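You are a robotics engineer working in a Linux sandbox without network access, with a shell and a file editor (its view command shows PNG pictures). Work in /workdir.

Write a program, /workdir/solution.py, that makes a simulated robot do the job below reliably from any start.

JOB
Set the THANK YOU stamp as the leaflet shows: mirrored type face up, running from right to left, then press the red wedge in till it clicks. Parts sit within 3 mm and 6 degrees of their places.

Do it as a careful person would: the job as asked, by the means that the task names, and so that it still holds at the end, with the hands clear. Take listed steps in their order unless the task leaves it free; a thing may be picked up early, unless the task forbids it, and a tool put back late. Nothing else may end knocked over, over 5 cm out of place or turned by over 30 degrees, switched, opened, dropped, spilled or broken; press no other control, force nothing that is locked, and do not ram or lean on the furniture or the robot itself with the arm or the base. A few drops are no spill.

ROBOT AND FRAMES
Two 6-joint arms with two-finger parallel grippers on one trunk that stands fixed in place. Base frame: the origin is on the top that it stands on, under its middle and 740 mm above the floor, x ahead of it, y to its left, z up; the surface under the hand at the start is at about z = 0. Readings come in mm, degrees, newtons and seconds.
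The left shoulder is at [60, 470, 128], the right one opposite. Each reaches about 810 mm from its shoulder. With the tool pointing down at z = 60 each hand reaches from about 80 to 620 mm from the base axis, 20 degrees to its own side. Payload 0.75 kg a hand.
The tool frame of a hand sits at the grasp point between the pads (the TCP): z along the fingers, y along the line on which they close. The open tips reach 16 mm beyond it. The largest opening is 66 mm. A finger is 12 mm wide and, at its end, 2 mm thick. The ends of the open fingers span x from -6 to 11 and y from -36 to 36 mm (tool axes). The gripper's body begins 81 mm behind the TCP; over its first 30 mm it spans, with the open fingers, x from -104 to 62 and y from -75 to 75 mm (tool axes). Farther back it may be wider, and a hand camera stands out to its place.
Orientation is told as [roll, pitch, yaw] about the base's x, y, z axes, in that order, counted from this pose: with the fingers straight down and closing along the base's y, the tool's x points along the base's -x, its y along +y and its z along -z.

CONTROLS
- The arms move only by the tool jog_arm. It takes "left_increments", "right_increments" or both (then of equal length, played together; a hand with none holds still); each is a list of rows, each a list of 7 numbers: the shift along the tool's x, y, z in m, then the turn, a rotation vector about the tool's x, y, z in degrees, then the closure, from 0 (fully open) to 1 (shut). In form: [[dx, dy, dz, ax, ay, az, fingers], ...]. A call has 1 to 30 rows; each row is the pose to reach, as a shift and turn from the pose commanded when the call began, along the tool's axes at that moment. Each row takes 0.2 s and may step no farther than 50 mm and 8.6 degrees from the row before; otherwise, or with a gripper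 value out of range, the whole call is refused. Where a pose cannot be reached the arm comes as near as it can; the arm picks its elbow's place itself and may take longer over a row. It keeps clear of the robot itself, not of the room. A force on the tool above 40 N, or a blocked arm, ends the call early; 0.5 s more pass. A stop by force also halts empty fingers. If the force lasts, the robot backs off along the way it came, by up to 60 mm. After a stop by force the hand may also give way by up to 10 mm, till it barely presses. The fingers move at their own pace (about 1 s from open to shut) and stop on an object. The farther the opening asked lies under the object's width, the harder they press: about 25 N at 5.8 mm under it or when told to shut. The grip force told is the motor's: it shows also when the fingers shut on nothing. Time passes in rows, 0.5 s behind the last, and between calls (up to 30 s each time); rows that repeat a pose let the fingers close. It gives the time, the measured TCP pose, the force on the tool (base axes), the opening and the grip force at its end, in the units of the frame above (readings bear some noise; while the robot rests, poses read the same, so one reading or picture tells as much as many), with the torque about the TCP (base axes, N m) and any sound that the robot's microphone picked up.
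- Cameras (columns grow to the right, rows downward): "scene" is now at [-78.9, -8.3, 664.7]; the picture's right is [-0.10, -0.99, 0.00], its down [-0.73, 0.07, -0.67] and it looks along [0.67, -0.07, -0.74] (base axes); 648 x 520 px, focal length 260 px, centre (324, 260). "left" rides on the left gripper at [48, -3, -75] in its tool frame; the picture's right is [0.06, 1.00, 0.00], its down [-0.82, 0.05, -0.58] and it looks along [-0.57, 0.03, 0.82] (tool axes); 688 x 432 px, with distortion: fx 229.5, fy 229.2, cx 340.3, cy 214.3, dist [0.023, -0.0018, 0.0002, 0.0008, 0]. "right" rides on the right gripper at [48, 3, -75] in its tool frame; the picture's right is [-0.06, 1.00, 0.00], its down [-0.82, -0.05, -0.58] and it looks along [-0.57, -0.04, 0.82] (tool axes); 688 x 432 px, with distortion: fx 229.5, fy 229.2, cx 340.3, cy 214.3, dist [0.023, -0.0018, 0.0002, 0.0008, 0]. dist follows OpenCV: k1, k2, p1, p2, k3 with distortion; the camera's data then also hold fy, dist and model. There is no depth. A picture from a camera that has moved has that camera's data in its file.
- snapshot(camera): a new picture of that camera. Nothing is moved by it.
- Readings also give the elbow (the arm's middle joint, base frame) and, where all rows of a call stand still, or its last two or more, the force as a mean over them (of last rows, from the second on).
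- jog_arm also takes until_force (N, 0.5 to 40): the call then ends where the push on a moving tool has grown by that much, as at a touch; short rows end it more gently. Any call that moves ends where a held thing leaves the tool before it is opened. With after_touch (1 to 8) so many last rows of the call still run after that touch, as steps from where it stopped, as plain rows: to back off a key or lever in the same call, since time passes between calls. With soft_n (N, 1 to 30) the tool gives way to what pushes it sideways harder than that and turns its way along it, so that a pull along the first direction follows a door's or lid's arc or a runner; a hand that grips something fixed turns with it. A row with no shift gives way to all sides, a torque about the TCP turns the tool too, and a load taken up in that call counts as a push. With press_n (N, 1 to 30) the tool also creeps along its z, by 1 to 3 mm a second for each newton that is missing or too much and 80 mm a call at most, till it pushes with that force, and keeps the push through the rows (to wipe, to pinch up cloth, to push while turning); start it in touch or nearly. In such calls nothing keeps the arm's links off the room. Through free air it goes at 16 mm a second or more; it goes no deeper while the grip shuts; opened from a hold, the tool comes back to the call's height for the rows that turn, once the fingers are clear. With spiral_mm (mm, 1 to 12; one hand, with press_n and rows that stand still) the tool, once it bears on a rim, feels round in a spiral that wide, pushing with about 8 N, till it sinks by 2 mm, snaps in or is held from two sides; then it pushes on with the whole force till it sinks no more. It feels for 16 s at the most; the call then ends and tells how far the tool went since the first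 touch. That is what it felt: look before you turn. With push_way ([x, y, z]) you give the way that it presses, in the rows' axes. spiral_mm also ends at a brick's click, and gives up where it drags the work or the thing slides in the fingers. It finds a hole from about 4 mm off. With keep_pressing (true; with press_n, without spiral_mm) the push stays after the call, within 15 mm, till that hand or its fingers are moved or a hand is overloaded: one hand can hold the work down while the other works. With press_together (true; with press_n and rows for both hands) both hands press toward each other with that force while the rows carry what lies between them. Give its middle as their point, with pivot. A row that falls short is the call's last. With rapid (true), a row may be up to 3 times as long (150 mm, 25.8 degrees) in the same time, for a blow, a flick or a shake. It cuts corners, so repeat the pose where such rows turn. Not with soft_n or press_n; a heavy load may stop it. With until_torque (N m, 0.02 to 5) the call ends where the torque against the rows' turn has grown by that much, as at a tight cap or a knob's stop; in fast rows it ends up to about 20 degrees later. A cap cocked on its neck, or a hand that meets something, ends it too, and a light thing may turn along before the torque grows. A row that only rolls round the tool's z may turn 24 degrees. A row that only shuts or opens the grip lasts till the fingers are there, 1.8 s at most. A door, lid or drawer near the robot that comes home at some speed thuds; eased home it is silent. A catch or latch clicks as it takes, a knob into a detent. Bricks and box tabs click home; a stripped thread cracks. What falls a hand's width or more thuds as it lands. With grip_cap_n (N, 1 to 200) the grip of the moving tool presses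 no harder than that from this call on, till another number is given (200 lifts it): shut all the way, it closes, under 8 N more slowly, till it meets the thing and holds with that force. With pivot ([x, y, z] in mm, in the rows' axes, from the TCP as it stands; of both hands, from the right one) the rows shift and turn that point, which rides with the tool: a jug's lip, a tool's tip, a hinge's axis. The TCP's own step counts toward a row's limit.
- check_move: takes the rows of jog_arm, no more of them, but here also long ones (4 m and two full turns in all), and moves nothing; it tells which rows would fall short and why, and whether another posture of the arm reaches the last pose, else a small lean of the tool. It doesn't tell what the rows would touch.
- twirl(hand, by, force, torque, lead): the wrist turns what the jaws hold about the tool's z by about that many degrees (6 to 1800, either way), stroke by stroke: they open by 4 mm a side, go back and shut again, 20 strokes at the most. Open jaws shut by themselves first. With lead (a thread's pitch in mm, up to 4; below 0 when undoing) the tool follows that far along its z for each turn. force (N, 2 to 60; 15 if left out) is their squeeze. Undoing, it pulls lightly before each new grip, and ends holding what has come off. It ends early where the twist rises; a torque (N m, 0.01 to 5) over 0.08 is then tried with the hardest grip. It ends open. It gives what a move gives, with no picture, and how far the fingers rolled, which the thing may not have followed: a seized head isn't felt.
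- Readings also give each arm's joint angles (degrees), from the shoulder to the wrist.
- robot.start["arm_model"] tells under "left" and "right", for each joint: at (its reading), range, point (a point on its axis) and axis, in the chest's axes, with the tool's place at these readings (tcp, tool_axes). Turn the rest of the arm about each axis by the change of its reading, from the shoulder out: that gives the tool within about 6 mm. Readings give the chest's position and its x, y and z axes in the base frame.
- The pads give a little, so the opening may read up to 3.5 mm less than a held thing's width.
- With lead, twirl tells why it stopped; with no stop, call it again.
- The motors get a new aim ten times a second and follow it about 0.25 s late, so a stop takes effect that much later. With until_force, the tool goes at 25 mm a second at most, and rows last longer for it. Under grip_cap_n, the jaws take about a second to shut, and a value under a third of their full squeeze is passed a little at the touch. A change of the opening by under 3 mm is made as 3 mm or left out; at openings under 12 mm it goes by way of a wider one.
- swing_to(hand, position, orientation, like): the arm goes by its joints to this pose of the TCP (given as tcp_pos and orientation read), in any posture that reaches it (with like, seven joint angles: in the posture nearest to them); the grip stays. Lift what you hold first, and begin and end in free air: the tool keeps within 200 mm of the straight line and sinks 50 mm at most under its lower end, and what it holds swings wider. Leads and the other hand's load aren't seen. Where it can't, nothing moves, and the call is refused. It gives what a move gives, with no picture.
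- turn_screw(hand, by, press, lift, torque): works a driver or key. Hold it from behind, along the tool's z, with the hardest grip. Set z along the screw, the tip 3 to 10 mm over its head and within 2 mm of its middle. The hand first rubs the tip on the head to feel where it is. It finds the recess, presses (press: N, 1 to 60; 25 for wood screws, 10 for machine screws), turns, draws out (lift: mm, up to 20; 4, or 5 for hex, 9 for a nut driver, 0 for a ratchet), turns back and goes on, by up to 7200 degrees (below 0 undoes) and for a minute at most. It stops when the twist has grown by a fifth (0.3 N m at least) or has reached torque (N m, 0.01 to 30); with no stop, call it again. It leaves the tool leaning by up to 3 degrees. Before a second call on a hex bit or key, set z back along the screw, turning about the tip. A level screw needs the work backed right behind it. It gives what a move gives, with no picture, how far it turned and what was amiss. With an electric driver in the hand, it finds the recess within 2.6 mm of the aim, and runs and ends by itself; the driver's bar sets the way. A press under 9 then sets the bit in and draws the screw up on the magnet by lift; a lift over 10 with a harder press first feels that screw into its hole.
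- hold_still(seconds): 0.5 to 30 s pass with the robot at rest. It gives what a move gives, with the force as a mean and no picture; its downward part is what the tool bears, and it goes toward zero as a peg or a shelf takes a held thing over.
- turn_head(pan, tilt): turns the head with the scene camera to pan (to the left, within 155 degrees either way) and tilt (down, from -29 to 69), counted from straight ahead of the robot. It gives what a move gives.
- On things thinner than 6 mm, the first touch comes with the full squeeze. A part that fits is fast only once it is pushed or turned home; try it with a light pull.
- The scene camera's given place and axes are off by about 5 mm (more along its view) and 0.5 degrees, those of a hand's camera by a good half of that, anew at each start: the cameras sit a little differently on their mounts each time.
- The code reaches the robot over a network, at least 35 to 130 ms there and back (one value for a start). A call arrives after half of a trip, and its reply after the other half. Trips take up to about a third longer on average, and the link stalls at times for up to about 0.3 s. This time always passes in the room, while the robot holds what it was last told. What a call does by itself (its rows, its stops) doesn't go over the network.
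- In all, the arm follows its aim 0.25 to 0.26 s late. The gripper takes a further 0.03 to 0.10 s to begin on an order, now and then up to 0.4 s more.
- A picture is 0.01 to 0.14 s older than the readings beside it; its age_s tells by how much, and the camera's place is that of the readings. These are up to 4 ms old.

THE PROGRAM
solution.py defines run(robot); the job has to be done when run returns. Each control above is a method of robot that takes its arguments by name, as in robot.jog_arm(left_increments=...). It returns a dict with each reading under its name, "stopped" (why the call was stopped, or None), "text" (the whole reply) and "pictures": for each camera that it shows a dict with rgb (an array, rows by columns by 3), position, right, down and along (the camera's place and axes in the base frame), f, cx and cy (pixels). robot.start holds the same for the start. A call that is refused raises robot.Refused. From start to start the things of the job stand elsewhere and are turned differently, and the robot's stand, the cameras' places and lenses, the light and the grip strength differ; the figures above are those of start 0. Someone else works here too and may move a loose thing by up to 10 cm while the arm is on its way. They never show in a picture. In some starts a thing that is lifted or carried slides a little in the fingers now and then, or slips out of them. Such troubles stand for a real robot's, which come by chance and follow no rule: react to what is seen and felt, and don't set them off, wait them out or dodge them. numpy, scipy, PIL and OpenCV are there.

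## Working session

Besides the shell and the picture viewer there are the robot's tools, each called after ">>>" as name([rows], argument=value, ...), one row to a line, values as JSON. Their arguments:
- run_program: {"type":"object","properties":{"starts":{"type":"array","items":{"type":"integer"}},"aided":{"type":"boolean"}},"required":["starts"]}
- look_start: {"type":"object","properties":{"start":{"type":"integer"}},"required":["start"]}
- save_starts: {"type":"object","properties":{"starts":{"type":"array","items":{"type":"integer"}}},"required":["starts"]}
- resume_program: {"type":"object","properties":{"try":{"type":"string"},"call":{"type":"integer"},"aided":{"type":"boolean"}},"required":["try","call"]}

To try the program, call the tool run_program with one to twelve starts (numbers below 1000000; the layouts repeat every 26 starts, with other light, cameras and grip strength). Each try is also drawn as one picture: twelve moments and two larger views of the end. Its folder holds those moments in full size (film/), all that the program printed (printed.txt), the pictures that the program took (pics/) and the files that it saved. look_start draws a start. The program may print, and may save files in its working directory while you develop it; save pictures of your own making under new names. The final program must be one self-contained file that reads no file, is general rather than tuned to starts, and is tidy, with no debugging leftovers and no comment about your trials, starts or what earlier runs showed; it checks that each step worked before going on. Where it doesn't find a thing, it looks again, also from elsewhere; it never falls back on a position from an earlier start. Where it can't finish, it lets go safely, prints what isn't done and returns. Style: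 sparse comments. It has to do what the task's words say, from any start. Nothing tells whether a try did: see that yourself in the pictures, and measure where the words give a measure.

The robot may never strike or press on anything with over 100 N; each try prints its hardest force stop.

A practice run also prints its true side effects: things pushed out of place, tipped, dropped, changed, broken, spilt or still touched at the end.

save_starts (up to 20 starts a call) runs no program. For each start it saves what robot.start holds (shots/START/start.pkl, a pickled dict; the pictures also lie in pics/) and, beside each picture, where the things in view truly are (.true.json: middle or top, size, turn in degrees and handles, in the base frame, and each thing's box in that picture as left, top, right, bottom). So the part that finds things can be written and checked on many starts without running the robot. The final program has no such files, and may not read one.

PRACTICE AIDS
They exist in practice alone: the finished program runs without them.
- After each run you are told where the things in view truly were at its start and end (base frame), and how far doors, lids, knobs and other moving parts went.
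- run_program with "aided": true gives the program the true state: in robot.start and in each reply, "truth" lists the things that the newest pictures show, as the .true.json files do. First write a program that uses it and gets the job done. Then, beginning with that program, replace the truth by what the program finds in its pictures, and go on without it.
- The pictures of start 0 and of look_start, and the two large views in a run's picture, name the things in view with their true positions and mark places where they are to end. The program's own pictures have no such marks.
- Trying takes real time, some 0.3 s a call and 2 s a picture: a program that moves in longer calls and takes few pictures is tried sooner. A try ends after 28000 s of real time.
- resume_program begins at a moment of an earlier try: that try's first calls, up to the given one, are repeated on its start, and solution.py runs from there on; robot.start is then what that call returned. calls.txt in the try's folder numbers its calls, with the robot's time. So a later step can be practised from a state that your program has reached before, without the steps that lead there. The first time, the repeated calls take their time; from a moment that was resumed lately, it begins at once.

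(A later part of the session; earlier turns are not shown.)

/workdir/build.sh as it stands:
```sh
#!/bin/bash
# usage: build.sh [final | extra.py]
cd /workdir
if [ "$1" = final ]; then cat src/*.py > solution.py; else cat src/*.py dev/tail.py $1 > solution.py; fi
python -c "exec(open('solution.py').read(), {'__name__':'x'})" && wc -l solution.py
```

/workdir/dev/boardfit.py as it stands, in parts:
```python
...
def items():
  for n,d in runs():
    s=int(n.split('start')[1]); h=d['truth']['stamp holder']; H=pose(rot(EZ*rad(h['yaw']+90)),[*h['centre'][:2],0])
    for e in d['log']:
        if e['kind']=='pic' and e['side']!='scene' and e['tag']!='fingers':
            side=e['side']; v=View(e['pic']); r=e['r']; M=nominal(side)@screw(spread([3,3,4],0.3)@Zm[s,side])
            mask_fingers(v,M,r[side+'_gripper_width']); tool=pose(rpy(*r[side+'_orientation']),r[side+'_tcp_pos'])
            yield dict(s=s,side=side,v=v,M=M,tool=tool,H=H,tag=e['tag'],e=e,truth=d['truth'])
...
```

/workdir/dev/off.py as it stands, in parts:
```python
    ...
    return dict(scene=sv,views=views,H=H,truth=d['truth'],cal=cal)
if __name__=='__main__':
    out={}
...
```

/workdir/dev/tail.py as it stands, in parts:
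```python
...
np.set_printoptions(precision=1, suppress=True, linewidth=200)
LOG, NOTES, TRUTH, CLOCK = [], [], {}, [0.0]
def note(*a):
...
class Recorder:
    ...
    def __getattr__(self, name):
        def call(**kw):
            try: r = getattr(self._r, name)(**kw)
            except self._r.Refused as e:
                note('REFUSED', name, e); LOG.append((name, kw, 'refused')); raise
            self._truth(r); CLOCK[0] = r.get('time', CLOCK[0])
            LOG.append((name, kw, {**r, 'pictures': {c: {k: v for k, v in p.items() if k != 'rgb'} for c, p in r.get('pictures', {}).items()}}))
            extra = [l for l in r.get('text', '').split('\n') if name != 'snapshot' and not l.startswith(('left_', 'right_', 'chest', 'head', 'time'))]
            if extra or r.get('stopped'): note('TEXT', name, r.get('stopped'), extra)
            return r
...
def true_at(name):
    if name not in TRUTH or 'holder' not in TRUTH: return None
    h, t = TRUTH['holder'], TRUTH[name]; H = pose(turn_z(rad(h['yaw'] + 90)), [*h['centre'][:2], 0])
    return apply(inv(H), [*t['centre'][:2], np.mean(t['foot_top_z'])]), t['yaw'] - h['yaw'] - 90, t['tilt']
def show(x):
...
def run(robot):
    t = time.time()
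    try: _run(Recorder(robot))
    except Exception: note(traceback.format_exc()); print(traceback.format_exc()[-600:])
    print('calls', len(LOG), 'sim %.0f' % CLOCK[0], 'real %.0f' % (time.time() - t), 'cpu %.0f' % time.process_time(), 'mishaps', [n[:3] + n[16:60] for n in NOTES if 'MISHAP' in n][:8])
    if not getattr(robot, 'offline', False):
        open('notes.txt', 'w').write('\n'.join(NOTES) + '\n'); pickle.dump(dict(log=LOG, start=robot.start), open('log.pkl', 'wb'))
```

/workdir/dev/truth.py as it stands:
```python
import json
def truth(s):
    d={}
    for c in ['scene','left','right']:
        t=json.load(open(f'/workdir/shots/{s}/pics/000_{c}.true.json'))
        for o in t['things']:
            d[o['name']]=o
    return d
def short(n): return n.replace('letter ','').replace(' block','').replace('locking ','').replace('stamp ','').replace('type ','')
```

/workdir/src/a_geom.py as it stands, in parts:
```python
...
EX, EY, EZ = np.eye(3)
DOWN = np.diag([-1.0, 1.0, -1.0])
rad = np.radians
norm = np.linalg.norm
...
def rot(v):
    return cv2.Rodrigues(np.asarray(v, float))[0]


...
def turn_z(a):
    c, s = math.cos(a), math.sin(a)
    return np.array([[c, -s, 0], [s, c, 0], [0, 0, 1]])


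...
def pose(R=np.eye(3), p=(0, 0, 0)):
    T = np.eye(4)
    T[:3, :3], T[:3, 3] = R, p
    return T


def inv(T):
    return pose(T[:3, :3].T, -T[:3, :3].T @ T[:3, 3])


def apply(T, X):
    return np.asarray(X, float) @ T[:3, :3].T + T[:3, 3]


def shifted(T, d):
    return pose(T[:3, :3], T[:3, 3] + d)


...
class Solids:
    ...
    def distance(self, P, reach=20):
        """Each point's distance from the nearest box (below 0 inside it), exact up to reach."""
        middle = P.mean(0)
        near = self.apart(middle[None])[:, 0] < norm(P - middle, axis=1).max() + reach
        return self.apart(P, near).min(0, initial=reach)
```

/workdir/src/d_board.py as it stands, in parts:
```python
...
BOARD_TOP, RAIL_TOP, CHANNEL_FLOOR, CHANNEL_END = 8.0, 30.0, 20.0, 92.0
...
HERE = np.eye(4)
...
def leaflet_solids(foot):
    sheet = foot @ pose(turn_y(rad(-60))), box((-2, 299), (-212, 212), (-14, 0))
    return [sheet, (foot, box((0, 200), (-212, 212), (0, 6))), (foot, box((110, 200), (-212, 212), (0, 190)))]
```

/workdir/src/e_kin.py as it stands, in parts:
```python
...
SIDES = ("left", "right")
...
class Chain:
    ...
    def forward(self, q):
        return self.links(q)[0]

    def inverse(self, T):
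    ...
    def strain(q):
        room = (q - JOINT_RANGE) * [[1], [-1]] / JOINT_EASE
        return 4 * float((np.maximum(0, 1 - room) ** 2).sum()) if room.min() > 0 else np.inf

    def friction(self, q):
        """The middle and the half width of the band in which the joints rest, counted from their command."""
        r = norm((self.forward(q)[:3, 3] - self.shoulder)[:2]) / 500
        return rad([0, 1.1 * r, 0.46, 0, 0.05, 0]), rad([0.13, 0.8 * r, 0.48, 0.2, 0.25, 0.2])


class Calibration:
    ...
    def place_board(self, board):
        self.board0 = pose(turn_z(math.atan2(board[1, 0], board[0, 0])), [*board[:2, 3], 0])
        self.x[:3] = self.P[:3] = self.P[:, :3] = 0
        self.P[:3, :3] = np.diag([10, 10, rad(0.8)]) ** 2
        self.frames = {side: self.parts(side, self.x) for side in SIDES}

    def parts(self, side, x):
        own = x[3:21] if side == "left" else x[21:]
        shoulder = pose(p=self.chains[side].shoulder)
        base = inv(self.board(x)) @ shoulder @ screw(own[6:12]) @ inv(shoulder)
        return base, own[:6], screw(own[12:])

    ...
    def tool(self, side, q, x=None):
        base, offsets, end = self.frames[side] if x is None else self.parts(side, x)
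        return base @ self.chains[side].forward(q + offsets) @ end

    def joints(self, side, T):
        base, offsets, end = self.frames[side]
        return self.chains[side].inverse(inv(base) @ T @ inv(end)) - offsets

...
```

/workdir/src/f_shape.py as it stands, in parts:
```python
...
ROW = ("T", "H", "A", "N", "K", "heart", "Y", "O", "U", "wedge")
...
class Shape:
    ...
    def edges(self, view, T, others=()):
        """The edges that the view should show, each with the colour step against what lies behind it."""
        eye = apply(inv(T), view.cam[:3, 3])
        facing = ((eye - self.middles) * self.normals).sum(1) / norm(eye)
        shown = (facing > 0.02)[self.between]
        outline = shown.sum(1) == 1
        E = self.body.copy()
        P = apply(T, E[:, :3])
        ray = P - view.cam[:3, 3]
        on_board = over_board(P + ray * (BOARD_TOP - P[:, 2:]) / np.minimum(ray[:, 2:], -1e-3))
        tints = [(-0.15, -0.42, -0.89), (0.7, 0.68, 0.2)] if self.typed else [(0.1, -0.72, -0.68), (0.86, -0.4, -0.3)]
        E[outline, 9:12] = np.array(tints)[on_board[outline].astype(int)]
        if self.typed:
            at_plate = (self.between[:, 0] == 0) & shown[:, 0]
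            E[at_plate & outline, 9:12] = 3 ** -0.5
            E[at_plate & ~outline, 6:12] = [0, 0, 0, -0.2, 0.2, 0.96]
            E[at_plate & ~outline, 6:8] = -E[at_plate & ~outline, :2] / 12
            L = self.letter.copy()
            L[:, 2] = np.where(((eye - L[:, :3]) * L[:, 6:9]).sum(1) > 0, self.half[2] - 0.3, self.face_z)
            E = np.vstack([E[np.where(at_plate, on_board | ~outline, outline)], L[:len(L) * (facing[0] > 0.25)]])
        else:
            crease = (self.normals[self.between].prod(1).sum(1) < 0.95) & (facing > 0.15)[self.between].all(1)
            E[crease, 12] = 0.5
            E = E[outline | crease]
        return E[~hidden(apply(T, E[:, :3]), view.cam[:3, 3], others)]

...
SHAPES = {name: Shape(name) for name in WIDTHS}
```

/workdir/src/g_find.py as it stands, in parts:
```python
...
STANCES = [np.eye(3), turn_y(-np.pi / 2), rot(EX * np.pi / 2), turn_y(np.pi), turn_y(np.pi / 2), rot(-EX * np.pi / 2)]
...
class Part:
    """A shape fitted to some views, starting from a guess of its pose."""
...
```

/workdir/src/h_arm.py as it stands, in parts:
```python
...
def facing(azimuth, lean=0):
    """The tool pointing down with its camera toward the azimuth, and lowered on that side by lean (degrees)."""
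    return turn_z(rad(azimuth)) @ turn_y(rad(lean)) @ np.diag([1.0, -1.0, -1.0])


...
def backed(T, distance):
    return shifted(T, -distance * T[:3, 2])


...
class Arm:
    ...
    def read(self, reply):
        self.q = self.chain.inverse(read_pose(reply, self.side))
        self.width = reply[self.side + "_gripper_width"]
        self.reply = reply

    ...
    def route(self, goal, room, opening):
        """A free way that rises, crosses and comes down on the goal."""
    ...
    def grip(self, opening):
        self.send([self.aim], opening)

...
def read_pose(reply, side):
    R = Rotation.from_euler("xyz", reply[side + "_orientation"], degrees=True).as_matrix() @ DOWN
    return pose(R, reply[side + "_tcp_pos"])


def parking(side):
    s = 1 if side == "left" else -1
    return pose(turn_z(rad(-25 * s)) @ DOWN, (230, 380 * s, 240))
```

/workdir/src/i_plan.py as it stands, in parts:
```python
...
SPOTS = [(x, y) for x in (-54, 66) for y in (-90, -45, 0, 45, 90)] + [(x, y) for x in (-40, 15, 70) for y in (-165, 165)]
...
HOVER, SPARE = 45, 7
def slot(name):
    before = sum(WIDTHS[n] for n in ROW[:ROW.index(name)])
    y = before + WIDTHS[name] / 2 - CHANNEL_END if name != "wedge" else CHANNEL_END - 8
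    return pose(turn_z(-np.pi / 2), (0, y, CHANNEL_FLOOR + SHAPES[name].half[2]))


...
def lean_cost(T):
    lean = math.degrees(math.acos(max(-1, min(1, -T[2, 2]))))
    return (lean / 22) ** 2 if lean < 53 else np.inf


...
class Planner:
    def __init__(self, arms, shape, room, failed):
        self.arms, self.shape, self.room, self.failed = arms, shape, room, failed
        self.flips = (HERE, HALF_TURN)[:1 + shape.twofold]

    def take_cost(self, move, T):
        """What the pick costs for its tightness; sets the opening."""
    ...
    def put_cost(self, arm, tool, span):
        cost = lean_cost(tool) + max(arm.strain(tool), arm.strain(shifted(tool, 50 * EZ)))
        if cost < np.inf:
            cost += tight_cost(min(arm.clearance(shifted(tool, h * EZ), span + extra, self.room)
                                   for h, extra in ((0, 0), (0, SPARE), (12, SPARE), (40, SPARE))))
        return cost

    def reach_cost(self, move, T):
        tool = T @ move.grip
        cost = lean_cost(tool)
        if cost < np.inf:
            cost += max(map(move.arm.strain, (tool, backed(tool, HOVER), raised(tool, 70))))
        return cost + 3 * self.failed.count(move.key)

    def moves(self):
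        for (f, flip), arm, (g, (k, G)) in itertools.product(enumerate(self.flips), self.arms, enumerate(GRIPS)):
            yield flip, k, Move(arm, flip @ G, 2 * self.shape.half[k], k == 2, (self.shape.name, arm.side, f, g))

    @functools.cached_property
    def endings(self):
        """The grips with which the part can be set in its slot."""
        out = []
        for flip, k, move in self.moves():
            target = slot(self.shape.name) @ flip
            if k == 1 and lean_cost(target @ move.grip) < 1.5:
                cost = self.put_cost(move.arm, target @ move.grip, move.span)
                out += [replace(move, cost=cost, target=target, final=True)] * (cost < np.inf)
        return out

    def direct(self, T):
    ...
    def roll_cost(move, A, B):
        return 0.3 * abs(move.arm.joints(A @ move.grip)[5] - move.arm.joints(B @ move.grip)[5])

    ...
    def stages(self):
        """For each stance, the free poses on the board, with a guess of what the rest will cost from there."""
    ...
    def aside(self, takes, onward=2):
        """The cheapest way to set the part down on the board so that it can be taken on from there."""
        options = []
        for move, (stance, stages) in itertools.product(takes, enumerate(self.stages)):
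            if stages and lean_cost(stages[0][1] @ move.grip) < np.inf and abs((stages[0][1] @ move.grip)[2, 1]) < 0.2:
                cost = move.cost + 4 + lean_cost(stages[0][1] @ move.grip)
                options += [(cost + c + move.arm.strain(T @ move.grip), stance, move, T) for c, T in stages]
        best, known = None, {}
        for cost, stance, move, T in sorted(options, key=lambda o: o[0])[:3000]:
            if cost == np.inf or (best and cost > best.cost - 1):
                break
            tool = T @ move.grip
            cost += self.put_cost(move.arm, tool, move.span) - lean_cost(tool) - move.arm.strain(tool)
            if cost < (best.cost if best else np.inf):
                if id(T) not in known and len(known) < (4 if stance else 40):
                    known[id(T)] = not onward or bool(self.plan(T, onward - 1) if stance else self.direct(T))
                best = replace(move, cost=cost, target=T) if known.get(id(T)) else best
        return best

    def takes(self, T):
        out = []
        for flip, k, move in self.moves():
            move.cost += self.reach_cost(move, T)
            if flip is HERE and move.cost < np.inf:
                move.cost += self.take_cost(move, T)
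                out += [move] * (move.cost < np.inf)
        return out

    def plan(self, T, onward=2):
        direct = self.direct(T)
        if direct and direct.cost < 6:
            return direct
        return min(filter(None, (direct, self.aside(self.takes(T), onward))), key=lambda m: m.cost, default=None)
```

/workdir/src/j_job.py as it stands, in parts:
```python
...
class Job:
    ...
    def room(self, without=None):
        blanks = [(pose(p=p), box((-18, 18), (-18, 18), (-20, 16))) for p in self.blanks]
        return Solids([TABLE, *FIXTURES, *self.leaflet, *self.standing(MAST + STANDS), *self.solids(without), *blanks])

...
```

```bash
cd /workdir/dev; cat > mock.py <<'E'
import glob,sys,time,types,pickle
exec(''.join(open(f).read() for f in sorted(glob.glob('/workdir/src/*.py'))))
from truth import truth,short
np.set_printoptions(precision=1,suppress=True,linewidth=170)
def nm(name):
    n=short(name); return n.upper() if len(n)==1 else n
class Mock:
    def __init__(s):
        s.cmd={k:parking(k) for k in SIDES}; s.w={k:66 for k in SIDES}; s.start=s.reply(); s.rows=0
    def reply(s):
        r=dict(stopped=None,text='')
        for k in SIDES:
            c=Chain(k); q=c.inverse(s.cmd[k]); T=c.forward(q+c.friction(q)[0])
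            r[k+'_tcp_pos']=T[:3,3]; r[k+'_orientation']=Rotation.from_matrix(T[:3,:3]@DOWN).as_euler('xyz',degrees=True); r[k+'_gripper_width']=s.w[k]
        return r
def fake(name,T):
    p=Part.__new__(Part); p.name=name; p.shape=SHAPES[name]; p.T=T; return p
def setup(s,rng):
    tr={nm(k):t for k,t in truth(s).items()}; h=tr['holder']; H=pose(turn_z(rad(h['yaw']+90)),[*h['centre'][:2],0])
    job=Job(Mock()); job.calibration.place_board(H); L=tr['leaflet']
    job.leaflet=leaflet_solids(inv(H)@pose(turn_z(rad(L['yaw']+90)),[*L['centre'][:2],0])@pose(p=(-96.5,0,0)))
    for n,t in tr.items():
        if n in SHAPES:
            c=apply(inv(H),[*t['centre'][:2],np.mean(t['foot_top_z'])]); R=turn_z(rad(t['yaw']-h['yaw']-90))
            if t['tilt']>80: R=turn_z(rng.random()*6.3)@STANCES[rng.choice([1,4])]
            elif t['tilt']:
                d=c[:2]-np.clip(c[:2],[-74,-294],[104,294]); d=d/norm(d) if norm(d) else np.array([1.,0])
                R=rot(np.cross(EZ,[*d,0])*rad(t['tilt']))@R
            job.parts[n]=fake(n,pose(R,c))
    return job
def put(arm,T): arm.q=arm.joints(T)
if __name__=='__main__':
  for s in map(int,sys.argv[1:]):
    job=setup(s,np.random.default_rng(s)); out=[]; t0=time.time(); worst=0
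    for n in ROW:
        txt=n+':'
        for k in range(4):
            p=job.parts[n]; t=time.time(); m=Planner(job.arms,p.shape,job.room(n),[]).plan(p.T); worst=max(worst,time.time()-t)
            if m is None: txt+='NONE'; break
            a=m.arm; lean=lambda T:round(math.degrees(math.acos(min(1,-T[2,2]))))
            txt+='%s%d/%d(%.0f)'%(a.side[0],lean(p.T@m.grip),lean(m.target@m.grip),m.cost)
            try:
                a.q=a.chain.inverse(parking(a.side)); a.route(backed(p.T@m.grip,HOVER),job.room(),m.opening); put(a,p.T@m.grip); a.load=p.shape,inv(m.grip); del job.parts[n]
                a.route(shifted(m.target,(32 if m.final else 20)*EZ)@m.grip,job.room(),m.span); a.load=None; put(a,shifted(m.target@m.grip,42*EZ)); job.parts[n]=fake(n,m.target)
                a.route(parking(a.side) if 0 else job.calibration.tool(a.side,a.chain.inverse(parking(a.side))),job.room(),66)
            except Mishap: txt+='NOWAY'; a.load=None
            job.parts[n]=fake(n,m.target)
            if m.final: break
        job.parts[n]=fake(n,slot(n)); out.append(txt)
    print(s,' '.join(out),'%.0fs max %.1f'%(time.time()-t0,worst),flush=True)
E
export OMP_NUM_THREADS=1 OPENBLAS_NUM_THREADS=1; (timeout 500 python mock.py 0 1 2 3 4 5 > o1 2>&1 & timeout 500 python mock.py 13 14 15 16 17 20 > o2 2>&1; wait); cat o1 o2
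```

```text
Traceback (most recent call last):
  File "/workdir/dev/mock.py", line 38, in <module>
    p=job.parts[n]; t=time.time(); m=Planner(job.arms,p.shape,job.room(n),[]).plan(p.T); worst=max(worst,time.time()-t)
                                     ~~~~~~~~~~~~~~~~~~~~~~~~~~~~~~~~~~~~~~~~~~~~~^^^^^
  File "<string>", line 1167, in plan
  File "<string>", line 1114, in direct
  File "<string>", line 1109, in endings
TypeError: can't multiply sequence by non-int of type 'numpy.bool'
Traceback (most recent call last):
  File "/workdir/dev/mock.py", line 38, in <module>
    p=job.parts[n]; t=time.time(); m=Planner(job.arms,p.shape,job.room(n),[]).plan(p.T); worst=max(worst,time.time()-t)
                                     ~~~~~~~~~~~~~~~~~~~~~~~~~~~~~~~~~~~~~~~~~~~~~^^^^^
  File "<string>", line 1167, in plan
  File "<string>", line 1114, in direct
  File "<string>", line 1109, in endings
TypeError: can't multiply sequence by non-int of type 'numpy.bool'
```

```bash
cd /workdir; python - <<'E'
s=open('src/i_plan.py').read()
s=s.replace('''                out += [replace(move, cost=cost, target=target, final=True)] * (cost < np.inf)
        return out
''','''                out.append(replace(move, cost=cost, target=target, final=True))
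        return [move for move in out if move.cost < np.inf]
''').replace('''                out += [move] * (move.cost < np.inf)
        return out
''','''                out.append(move)
        return [move for move in out if move.cost < np.inf]
''')
open('src/i_plan.py','w').write(s)
s=open('src/f_shape.py').read()
s=s.replace('L[:len(L) * (facing[0] > 0.25)]','L if facing[0] > 0.25 else L[:0]')
open('src/f_shape.py','w').write(s)
E
cd dev; export OMP_NUM_THREADS=1 OPENBLAS_NUM_THREADS=1; (timeout 500 python mock.py 0 1 2 3 4 5 > o1 2>&1 & timeout 500 python mock.py 13 14 15 16 17 20 > o2 2>&1; wait); cat o1 o2
```

```text
0 T:l0/0(5)r0/0(1) H:r24/0(2) A:r0/0(1) N:l12/12(3) K:r0/0(13)r0/0(13)r0/0(13)r0/0(13) heart:l12/12(2) Y:l12/12(2) O:l12/12(1) U:r0/0(3) wedge:r0/0(14)r0/0(14)r0/0(14)r0/0(14) 18s max 2.3
1 T:l12/12(5)r0/0(1) H:r0/0(1) A:r0/0(1) N:l12/12(2) K:r0/0(1) heart:l12/12(1) Y:l0/0(2) O:l0/0(1) U:r0/0(1) wedge:r0/0(14)r0/0(14)r0/0(14)r0/0(14) 9s max 2.0
2 T:l12/12(2) H:r0/0(1) A:r0/0(2) N:l12/12(1) K:r0/0(3) heart:l0/0(1) Y:l0/0(1) O:l21/0(2) U:r0/0(5)l0/0(1) wedge:r0/0(15)r0/0(14)r0/0(14)r0/0(14) 12s max 2.6
3 T:l0/0(5)r0/0(1) H:r0/0(1) A:r0/0(14)r0/0(13)r0/0(13)r0/0(13) N:l24/24(4) K:r0/0(14)r0/0(13)r0/0(13)r0/0(13) heart:l12/12(2) Y:l0/0(2) O:l0/0(1) U:r0/0(5)l0/0(1) wedge:r0/0(14)r0/0(14)r0/0(14)r0/0(14) 25s max 2.1
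4 T:l0/0(1) H:r0/0(2) A:r0/0(1) N:l0/0(1) K:r0/0(2) heart:l0/0(1) Y:l17/12(1) O:l0/0(1) U:r0/0(5)l0/0(1) wedge:r0/0(14)r0/0(14)r0/0(14)r0/0(14) 11s max 2.6
5 T:l24/24(5) H:r0/0(1) A:r0/0(1) N:l12/12(2) K:r0/0(1) heart:l23/12(2) Y:l12/12(1) O:l0/0(1) U:r0/0(1) wedge:r24/24(19)r0/0(14)r0/0(14)r0/0(14) 10s max 2.5
13 T:l12/12(4) H:r0/0(1) A:r0/0(1) N:l12/12(2) K:r0/0(2) heart:l0/0(1) Y:l12/12(2) O:l0/0(1) U:r0/0(5)l0/0(1) wedge:r0/0(14)r0/0(14)r0/0(14)r0/0(14) 10s max 2.3
14 T:l0/0(14)l0/0(14)l0/0(14)l0/0(14) H:r0/0(1) A:r0/0(1) N:l12/12(1) K:r0/0(2) heart:l12/12(2) Y:l0/0(2) O:l40/50(14)l0/0(1) U:r0/0(5)l0/0(1) wedge:r0/0(14)r0/0(14)r0/0(14)r0/0(14) 19s max 2.3
15 T:l24/24(5) H:r0/0(1) A:r0/0(1) N:l23/12(3) K:r0/0(2) heart:l12/12(2) Y:l0/0(2) O:l0/0(1) U:r0/0(2) wedge:r0/0(14)r0/0(14)r0/0(14)r0/0(14) 10s max 2.4
16 T:l0/0(2) H:r0/0(1) A:r0/0(1) N:l0/0(1) K:r0/0(3) heart:l0/0(2) Y:l0/0(1) O:l0/0(1) U:r0/0(13)r0/0(13)r0/0(13)r0/0(13) wedge:r0/0(14)r0/0(14)r0/0(14)r0/0(14) 20s max 2.6
17 T:l24/24(5) H:r24/24(4) A:r16/12(2) N:l26/12(3) K:r0/0(1) heart:l0/0(1) Y:l12/12(2) O:l0/0(1) U:r0/0(1) wedge:r12/12(18)r0/0(14)r0/0(14)r0/0(14) 10s max 2.4
20 T:l12/12(1) H:r0/0(2) A:r0/0(2) N:l0/0(1) K:r0/0(4) heart:l0/0(1) Y:l0/0(2) O:l18/0(2) U:r0/0(5)l0/0(1) wedge:r0/0(14)r0/0(14)r0/0(14)r0/0(14) 9s max 2.1
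```

```bash
cd /workdir; sed -i 's/^STANCE_COSTS = .*/STANCE_COSTS = (0, 40, 50, 90, 40, 50)/; s/\[:3000\]:/:/' src/i_plan.py
cd dev; export OMP_NUM_THREADS=1 OPENBLAS_NUM_THREADS=1; (timeout 550 python mock.py $(seq 0 12) > o1 2>&1 & timeout 550 python mock.py $(seq 13 25) > o2 2>&1; wait); cat o1 o2 | sed -E 's/ [A-Za-z]+:[lr][0-9]+\/[0-9]+\([0-4]\)( |$)/ /g; s/ [A-Za-z]+:[lr][0-9]+\/[0-9]+\([0-4]\)( |$)/ /g; s/ [A-Za-z]+:[lr][0-9]+\/[0-9]+\([0-4]\)( |$)/ /g'
```

```text
0 T:l0/0(5)r0/0(1) K:r0/0(44)r0/0(44)r0/0(44)r0/0(44) wedge:r45/45(15)l0/0(1) 10s max 1.9
1 T:l12/12(5)r0/0(1) U:r0/0(1) wedge:r45/45(14)l0/0(1) 3s max 0.9
2 O:l21/0(2) U:r0/0(5)l0/0(1) wedge:r0/0(46)r50/40(14)l0/0(1) 4s max 1.4
3 T:l0/0(5)r0/0(1) A:r45/45(14)r0/0(1) K:r0/0(45)r40/50(14)r0/0(1) U:r0/0(5)l0/0(1) wedge:r40/50(15)l0/0(1) 7s max 1.4
4 O:l0/0(1) U:r0/0(5)l0/0(1) wedge:r40/50(14)l0/0(1) 2s max 0.8
5 T:l24/24(5) U:r0/0(1) wedge:r45/45(21)r0/0(2) 2s max 1.1
6 T:l12/12(5) U:r0/0(1) wedge:r40/50(14)l0/0(1) 2s max 0.9
7 T:l24/24(5) U:r0/0(2) wedge:r45/45(15)l0/0(1) 2s max 1.2
8 O:l24/24(4) wedge:r40/50(15)l0/0(1) 2s max 0.8
9 K:r45/45(15)r0/0(1) wedge:r0/0(45)r0/0(45)r0/0(45)r0/0(45) 10s max 2.1
10 A:r45/45(16)r0/0(1) wedge:r0/0(45)r0/0(45)r0/0(45)r0/0(45) 11s max 2.8
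11 heart:l0/0(44)l0/0(44)l0/0(44)l0/0(44) U:r0/0(5)l0/0(1) wedge:l45/45(14)l0/0(1) 12s max 2.5
12 T:l0/0(6)r0/0(1) U:r0/0(3) wedge:r45/45(15)l0/0(1) 3s max 1.0
13 O:l0/0(1) U:r0/0(5)l0/0(1) wedge:r40/50(15)l0/0(1) 2s max 0.7
14 T:r45/45(16)r0/0(1) O:l40/50(14)l0/0(1) U:r0/0(5)l0/0(1) wedge:r45/45(14)l0/0(1) 4s max 0.9
15 T:l24/24(5) U:r0/0(2) wedge:r0/0(45)r0/0(45)r0/0(45)r0/0(45) 10s max 2.3
16 O:l0/0(1) U:r50/40(19)l0/0(2) wedge:r0/0(45)r0/0(45)r0/0(45)r0/0(45) 12s max 2.6
17 T:l24/24(5) U:r0/0(1) wedge:r12/12(49)r40/50(15)l0/0(1) 4s max 1.8
18 A:r40/50(14)r0/0(1) wedge:r45/45(18)r0/0(2) 3s max 1.4
19 O:l0/0(1) U:r0/0(5)l0/0(1) wedge:r0/0(45)r0/0(45)r0/0(45)r0/0(45) 11s max 2.4
20 O:l18/0(2) U:r0/0(5)l0/0(1) wedge:r40/50(14)l0/0(1) 2s max 1.0
21 O:l0/0(1) U:r0/0(5)l0/0(1) wedge:r50/40(14)l0/0(1) 2s max 0.9
22 O:l0/0(1) wedge:r45/45(15)r0/0(2) 2s max 1.4
23 O:l0/0(1) wedge:l50/40(16)l0/0(1) 2s max 0.8
24 N:l0/0(44)l0/0(44)l0/0(44)l0/0(44) K:r40/50(18)l12/12(1) U:r0/0(5)l0/0(1) wedge:r45/45(14)l0/0(1) 13s max 2.5
25 O:l0/0(1) U:r16/12(6)l0/0(1) wedge:r0/0(45)r0/0(45)r0/0(45)r0/0(45) 11s max 2.4
```

```bash
cd /workdir; python - <<'E'
s=open('src/i_plan.py').read()
s=s.replace('STANCE_COSTS = (0, 40, 50, 90, 40, 50)\n','STANCE_RANKS = ((0,), (1, 4), (2, 5), (3,))\n')
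a=s.index('    @functools.cached_property\n    def stages'); b=s.index('    def takes(')
s=s[:a]+'''    def stages(self, rank):
        """The free poses of this rank on the board, with a guess of what the next move will cost from there."""
        if rank not in self.staged:
            spots = [p for p in SPOTS if self.room.distance(np.array([[*p, 33.0]]), 40)[0] > 23]
            poses = [pose(turn_z(rad(a)) @ R, (*p, BOARD_TOP - (self.shape.corners @ R[2]).min()))
                     for R in (STANCES[i] for i in STANCE_RANKS[rank]) for p in spots for a in range(0, 360, 30)]
            onward = self.endings if rank == 0 else [
                m for flip, k, m in self.moves() if flip is HERE and abs(m.grip[2, 2] - (-1, 1)[rank == 3] * 0.707) < 0.01]
            costs = [min((m.cost + self.reach_cost(m, T) + m.final * self.roll_cost(m, T, slot(self.shape.name))
                          for m in onward), default=np.inf) + 0.5 * (abs(T[1, 3]) > 100) for T in poses]
            self.staged[rank] = [(cost, T) for cost, T in zip(costs, poses) if cost < np.inf]
        return self.staged[rank]

    def aside(self, takes, ranks=4):
        """The cheapest way to set the part on the board, as upright as can be, so that it can be taken on from there."""
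        for rank in range(ranks):
            options = []
            for move, (cost, T) in itertools.product(takes, self.stages(rank)):
                if T[2, :3] @ move.grip[:3, 2] < -0.6 and abs(T[2, :3] @ move.grip[:3, 1]) < 0.2:
                    tool = T @ move.grip
                    options.append((cost + move.cost + 4, lean_cost(tool) + move.arm.strain(tool), move, T))
            best, useful = None, {}
            for cost, guess, move, T in sorted(options, key=lambda o: o[0] + o[1]):
                if cost + guess >= (best.cost - 1 if best else np.inf):
                    break
                cost += self.put_cost(move.arm, T @ move.grip, move.span)
                if cost < (best.cost if best else np.inf):
                    if id(T) not in useful and len(useful) < (12 if rank else 60):
                        useful[id(T)] = self.aside(self.takes(T), rank) if rank else self.direct(T)
                    best = replace(move, cost=cost, target=T) if useful.get(id(T)) else best
            if best:
                return replace(best, cost=best.cost + 30 * rank)
        return None

'''+s[b:]
s=s.replace('def plan(self, T, onward=2):','def plan(self, T):').replace('self.aside(self.takes(T), onward))','self.aside(self.takes(T)))')
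s=s.replace('''[:1 + shape.twofold]
''','''[:1 + shape.twofold]
        self.staged = {}
''')
s=s.replace("m.final * self.roll_cost(m, T, slot(self.shape.name))","(self.roll_cost(m, T, m.target) if m.final else 0)")
open('src/i_plan.py','w').write(s)
E
cd dev; export OMP_NUM_THREADS=1 OPENBLAS_NUM_THREADS=1; (timeout 550 python mock.py 0 9 10 11 2 > o1 2>&1 & timeout 550 python mock.py 15 16 19 24 25 > o2 2>&1; wait); cat o1 o2 | sed -E 's/ [A-Za-z]+:[lr][0-9]+\/[0-9]+\([0-4]\)( |$)/ /g; s/ [A-Za-z]+:[lr][0-9]+\/[0-9]+\([0-4]\)( |$)/ /g; s/ [A-Za-z]+:[lr][0-9]+\/[0-9]+\([0-4]\)( |$)/ /g'; cd ..; ./build.sh
```

```text
0 T:l0/0(5)r0/0(1) K:r0/0(39)r45/45(14)r0/0(1) wedge:r45/45(15)l0/0(1) 5s max 1.5
9 K:r45/45(15)r0/0(1) wedge:r0/0(39)r40/50(15)l0/0(1) 6s max 2.7
10 A:r45/45(16)r0/0(1) wedge:r0/0(39)r40/50(14)l0/0(1) 5s max 2.6
11 heart:l0/0(39)l45/45(13)l0/0(1) U:r0/0(5)l0/0(1) wedge:l45/45(14)l0/0(1) 8s max 5.0
2 O:l21/0(2) U:r0/0(5)l0/0(1) wedge:r0/0(40)r50/40(14)l0/0(1) 3s max 1.2
15 T:l24/24(5) U:r0/0(2) wedge:r0/0(39)r50/40(15)l0/0(1) 4s max 2.0
16 O:l0/0(1) U:r50/40(19)l0/0(2) wedge:r0/0(39)r50/40(14)l0/0(1) 4s max 1.8
19 O:l0/0(1) U:r0/0(5)l0/0(1) wedge:r0/0(39)r40/50(14)l0/0(1) 5s max 2.2
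24 N:l0/0(39)l45/45(14)r0/0(1) K:r40/50(18)l12/12(1) U:r0/0(5)l0/0(1) wedge:r45/45(14)l0/0(1) 6s max 2.0
25 O:l0/0(1) U:r16/12(6)l0/0(1) wedge:r0/0(39)l40/50(14)l0/0(1) 4s max 1.6
1621 solution.py
```

>>> run_program(starts=[1,4,14], aided=true)

```text
start 1: the program ran to its end; ended at 253 s after 153 calls; force stops 0; side effects: none; picture: runs/009_start1/film.png
truly, at the start (base frame, mm): letter t block middle [241.0, 272.0, 16.0], turned 165.0 degrees; letter h block middle [190.0, -310.0, 20.0], turned 19.0 degrees; letter a block middle [217.0, -196.0, 20.0], turned -180.0 degrees; letter n block middle [207.0, 163.0, 20.0], turned 32.0 degrees; letter k block middle [241.0, -370.0, 12.0], turned -107.0 degrees; heart block middle [282.0, 242.0, 12.0], turned -65.0 degrees; letter y block middle [291.0, 122.0, 12.0], turned 162.0 degrees; letter o block middle [155.0, 299.0, 12.0], turned -82.0 degrees; letter u block middle [142.0, -254.0, 20.0], turned 125.0 degrees; locking wedge middle [102.0, -262.0, 15.0], turned 144.0 degrees; leaflet middle [426.0, -9.0, 133.0], turned -92.0 degrees; stamp holder middle [152.0, -43.0, 19.0], turned -90.0 degrees; type board middle [167.0, -43.0, 8.0], turned -90.0 degrees; letter e block middle [127.0, 170.0, 20.0], turned -95.0 degrees; letter l block middle [207.0, -256.0, 20.0], turned -87.0 degrees
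truly, at the end (base frame, mm): letter t block middle [151.0, -128.0, 32.0], turned -90.0 degrees; letter h block middle [151.0, -110.0, 32.0], turned 90.0 degrees; letter a block middle [151.0, -91.0, 32.0], turned -90.0 degrees; letter n block middle [152.0, -72.0, 32.0], turned 90.0 degrees; letter k block middle [151.0, -54.0, 32.0], turned -90.0 degrees; heart block middle [282.0, 242.0, 12.0], turned -65.0 degrees; letter y block middle [291.0, 122.0, 12.0], turned 162.0 degrees; letter o block middle [155.0, 299.0, 12.0], turned -82.0 degrees; letter u block middle [142.0, -254.0, 20.0], turned 125.0 degrees; locking wedge middle [102.0, -262.0, 15.0], turned 144.0 degrees; letter l block middle [207.0, -256.0, 20.0], turned -87.0 degrees; letter e block middle [127.0, 170.0, 20.0], turned -95.0 degrees; stamp holder middle [151.0, -44.0, 19.0], turned -90.0 degrees; type board middle [167.0, -43.0, 8.0], turned -90.0 degrees
Not done: no grip reaches the A
calls 153 sim 253 real 409 cpu 18 mishaps []

start 4: the program ran to its end; ended at 763 s after 400 calls; force stops 3, the hardest at 50 N; side effects: none; picture: runs/009_start4/film.png
truly, at the start (base frame, mm): letter t block middle [232.0, 229.0, 20.0], turned -178.0 degrees; letter h block middle [190.0, -105.0, 20.0], turned 111.0 degrees; letter a block middle [150.0, -112.0, 20.0], turned -17.0 degrees; letter n block middle [174.0, 389.0, 12.0], turned 126.0 degrees; letter k block middle [215.0, -195.0, 20.0], turned -27.0 degrees; heart block middle [335.0, 214.0, 12.0], turned -61.0 degrees; letter y block middle [324.0, 312.0, 16.0], turned -49.0 degrees; letter o block middle [289.0, 400.0, 12.0], turned -120.0 degrees; letter u block middle [146.0, -209.0, 20.0],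 turned -134.0 degrees; locking wedge middle [199.0, -268.0, 7.0], turned -110.0 degrees; leaflet middle [470.0, 2.0, 133.0], turned -90.0 degrees; letter l block middle [257.0, -156.0, 20.0], turned -87.0 degrees; stamp holder middle [202.0, 57.0, 19.0], turned -90.0 degrees; type board middle [217.0, 57.0, 8.0], turned -90.0 degrees; letter e block middle [177.0, 270.0, 20.0], turned -95.0 degrees
truly, at the end (base frame, mm): letter t block middle [167.0, -8.0, 28.0], turned 87.0 degrees; letter h block middle [123.0, 0.0, 18.0], turned 4.0 degrees; letter a block middle [168.0, 13.0, 32.0], turned -93.0 degrees; letter n block middle [174.0, 389.0, 12.0], turned 126.0 degrees; letter k block middle [169.0, -209.0, 20.0], turned -30.0 degrees; heart block middle [335.0, 214.0, 12.0], turned -61.0 degrees; letter y block middle [321.0, 309.0, 12.0], turned -40.0 degrees; letter o block middle [289.0, 400.0, 12.0], turned -120.0 degrees; letter u block middle [100.0, -219.0, 20.0], turned -137.0 degrees; locking wedge middle [198.0, -271.0, 7.0], turned -101.0 degrees; letter e block middle [155.0, 258.0, 20.0], turned -98.0 degrees; letter l block middle [214.0, -171.0, 20.0], turned -90.0 degrees; stamp holder middle [169.0, 44.0, 19.0], turned -93.0 degrees; type board middle [184.0, 43.0, 8.0], turned -93.0 degrees
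Not done: the H wasn't found
calls 400 sim 762 real 1228 cpu 53 mishaps ["162 set_in_row the part doesn't go in", '165 travel stopped in row 10 (right hand): the ', '170 lower the arm fell short', '175 lower the arm fell short', '180 lower the arm fell short', '185 lower the arm fell short', '190 lower the arm fell short', '195 lower the arm fell short']

start 14: the program ran to its end; ended at 829 s after 435 calls; force stops 0; side effects: none; picture: runs/009_start14/film.png
truly, at the start (base frame, mm): letter t block middle [195.0, 180.0, 8.0], turned 17.0 degrees; letter h block middle [350.0, -322.0, 12.0], turned 92.0 degrees; letter a block middle [269.0, -321.0, 12.0], turned -60.0 degrees; letter n block middle [443.0, 292.0, 12.0], turned 141.0 degrees; letter k block middle [278.0, -247.0, 20.0], turned 31.0 degrees; heart block middle [447.0, 175.0, 12.0], turned 19.0 degrees; letter y block middle [267.0, 180.0, 20.0], turned -15.0 degrees; letter o block middle [444.0, 225.0, 12.0], turned 108.0 degrees; letter u block middle [403.0, -308.0, 12.0], turned 65.0 degrees; locking wedge middle [278.0, -172.0, 15.0], turned 22.0 degrees; stamp holder middle [302.0, 7.0, 19.0], turned -90.0 degrees; type board middle [317.0, 7.0, 8.0], turned -90.0 degrees; letter l block middle [357.0, -206.0, 20.0], turned -87.0 degrees; letter e block middle [277.0, 220.0, 20.0], turned -95.0 degrees; leaflet middle [580.0, -56.0, 133.0], turned -91.0 degrees
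truly, at the end (base frame, mm): letter t block middle [364.0, -45.0, 20.0], turned -90.0 degrees; letter h block middle [304.0, -44.0, 36.0], turned 90.0 degrees; letter a block middle [302.0, -25.0, 32.0], turned -89.0 degrees; letter n block middle [443.0, 292.0, 12.0], turned 141.0 degrees; letter k block middle [278.0, -247.0, 20.0], turned 31.0 degrees; heart block middle [447.0, 175.0, 12.0], turned 19.0 degrees; letter y block middle [267.0, 179.0, 20.0], turned -15.0 degrees; letter o block middle [444.0, 225.0, 12.0], turned 108.0 degrees; letter u block middle [403.0, -308.0, 12.0], turned 65.0 degrees; locking wedge middle [278.0, -172.0, 15.0], turned 22.0 degrees; letter e block middle [277.0, 219.0, 20.0], turned -95.0 degrees; letter l block middle [357.0, -206.0, 20.0], turned -87.0 degrees; stamp holder middle [302.0, 7.0, 19.0], turned -90.0 degrees
Not done: too many steps went wrong
calls 435 sim 829 real 1345 cpu 64 mishaps [' 62 travel no free way', '102 travel no free way', '141 take the part is no longer there', '188 travel no free way', '296 set_in_row the part sits badly in the finge', '299 travel the arm fell short', '302 travel the arm fell short', '305 travel the arm fell short']
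```

```bash
cd /workdir; cut -c1-250 runs/009_start1/notes.txt | head -90
```

```text
cut: runs/009_start1/notes.txt: No such file or directory
```

```bash
cd /workdir; ls runs/009_start1 runs/009_start4; cat runs/009_start1/printed.txt
```

```text
runs/009_start1:
calls.txt
film
film.png
pics
printed.txt
solution.py

runs/009_start4:
calls.txt
film
film.png
pics
printed.txt
solution.py
Not done: no grip reaches the A
calls 153 sim 253 real 409 cpu 18 mishaps []
```

```bash
cd /workdir; python - <<'E'
s=open('dev/tail.py').read()
s=s.replace("if not getattr(robot, 'offline', False):","if not OFFLINE:").replace("LOG, NOTES, TRUTH, CLOCK = [], [], {}, [0.0]","LOG, NOTES, TRUTH, CLOCK, OFFLINE, LIMIT = [], [], {}, [0.0], False, dict(mishaps=3, time=330)")
s=s.replace("        def call(**kw):\n","        def call(**kw):\n            if sum('MISHAP' in n for n in NOTES) > LIMIT['mishaps'] or CLOCK[0] > LIMIT['time']: raise TimeoutError('dev limit')\n")
s=s.replace("print(traceback.format_exc()[-600:])","print(traceback.format_exc()[-200:])")
open('dev/tail.py','w').write(s)
E
./build.sh
```

```text
1622 solution.py
```

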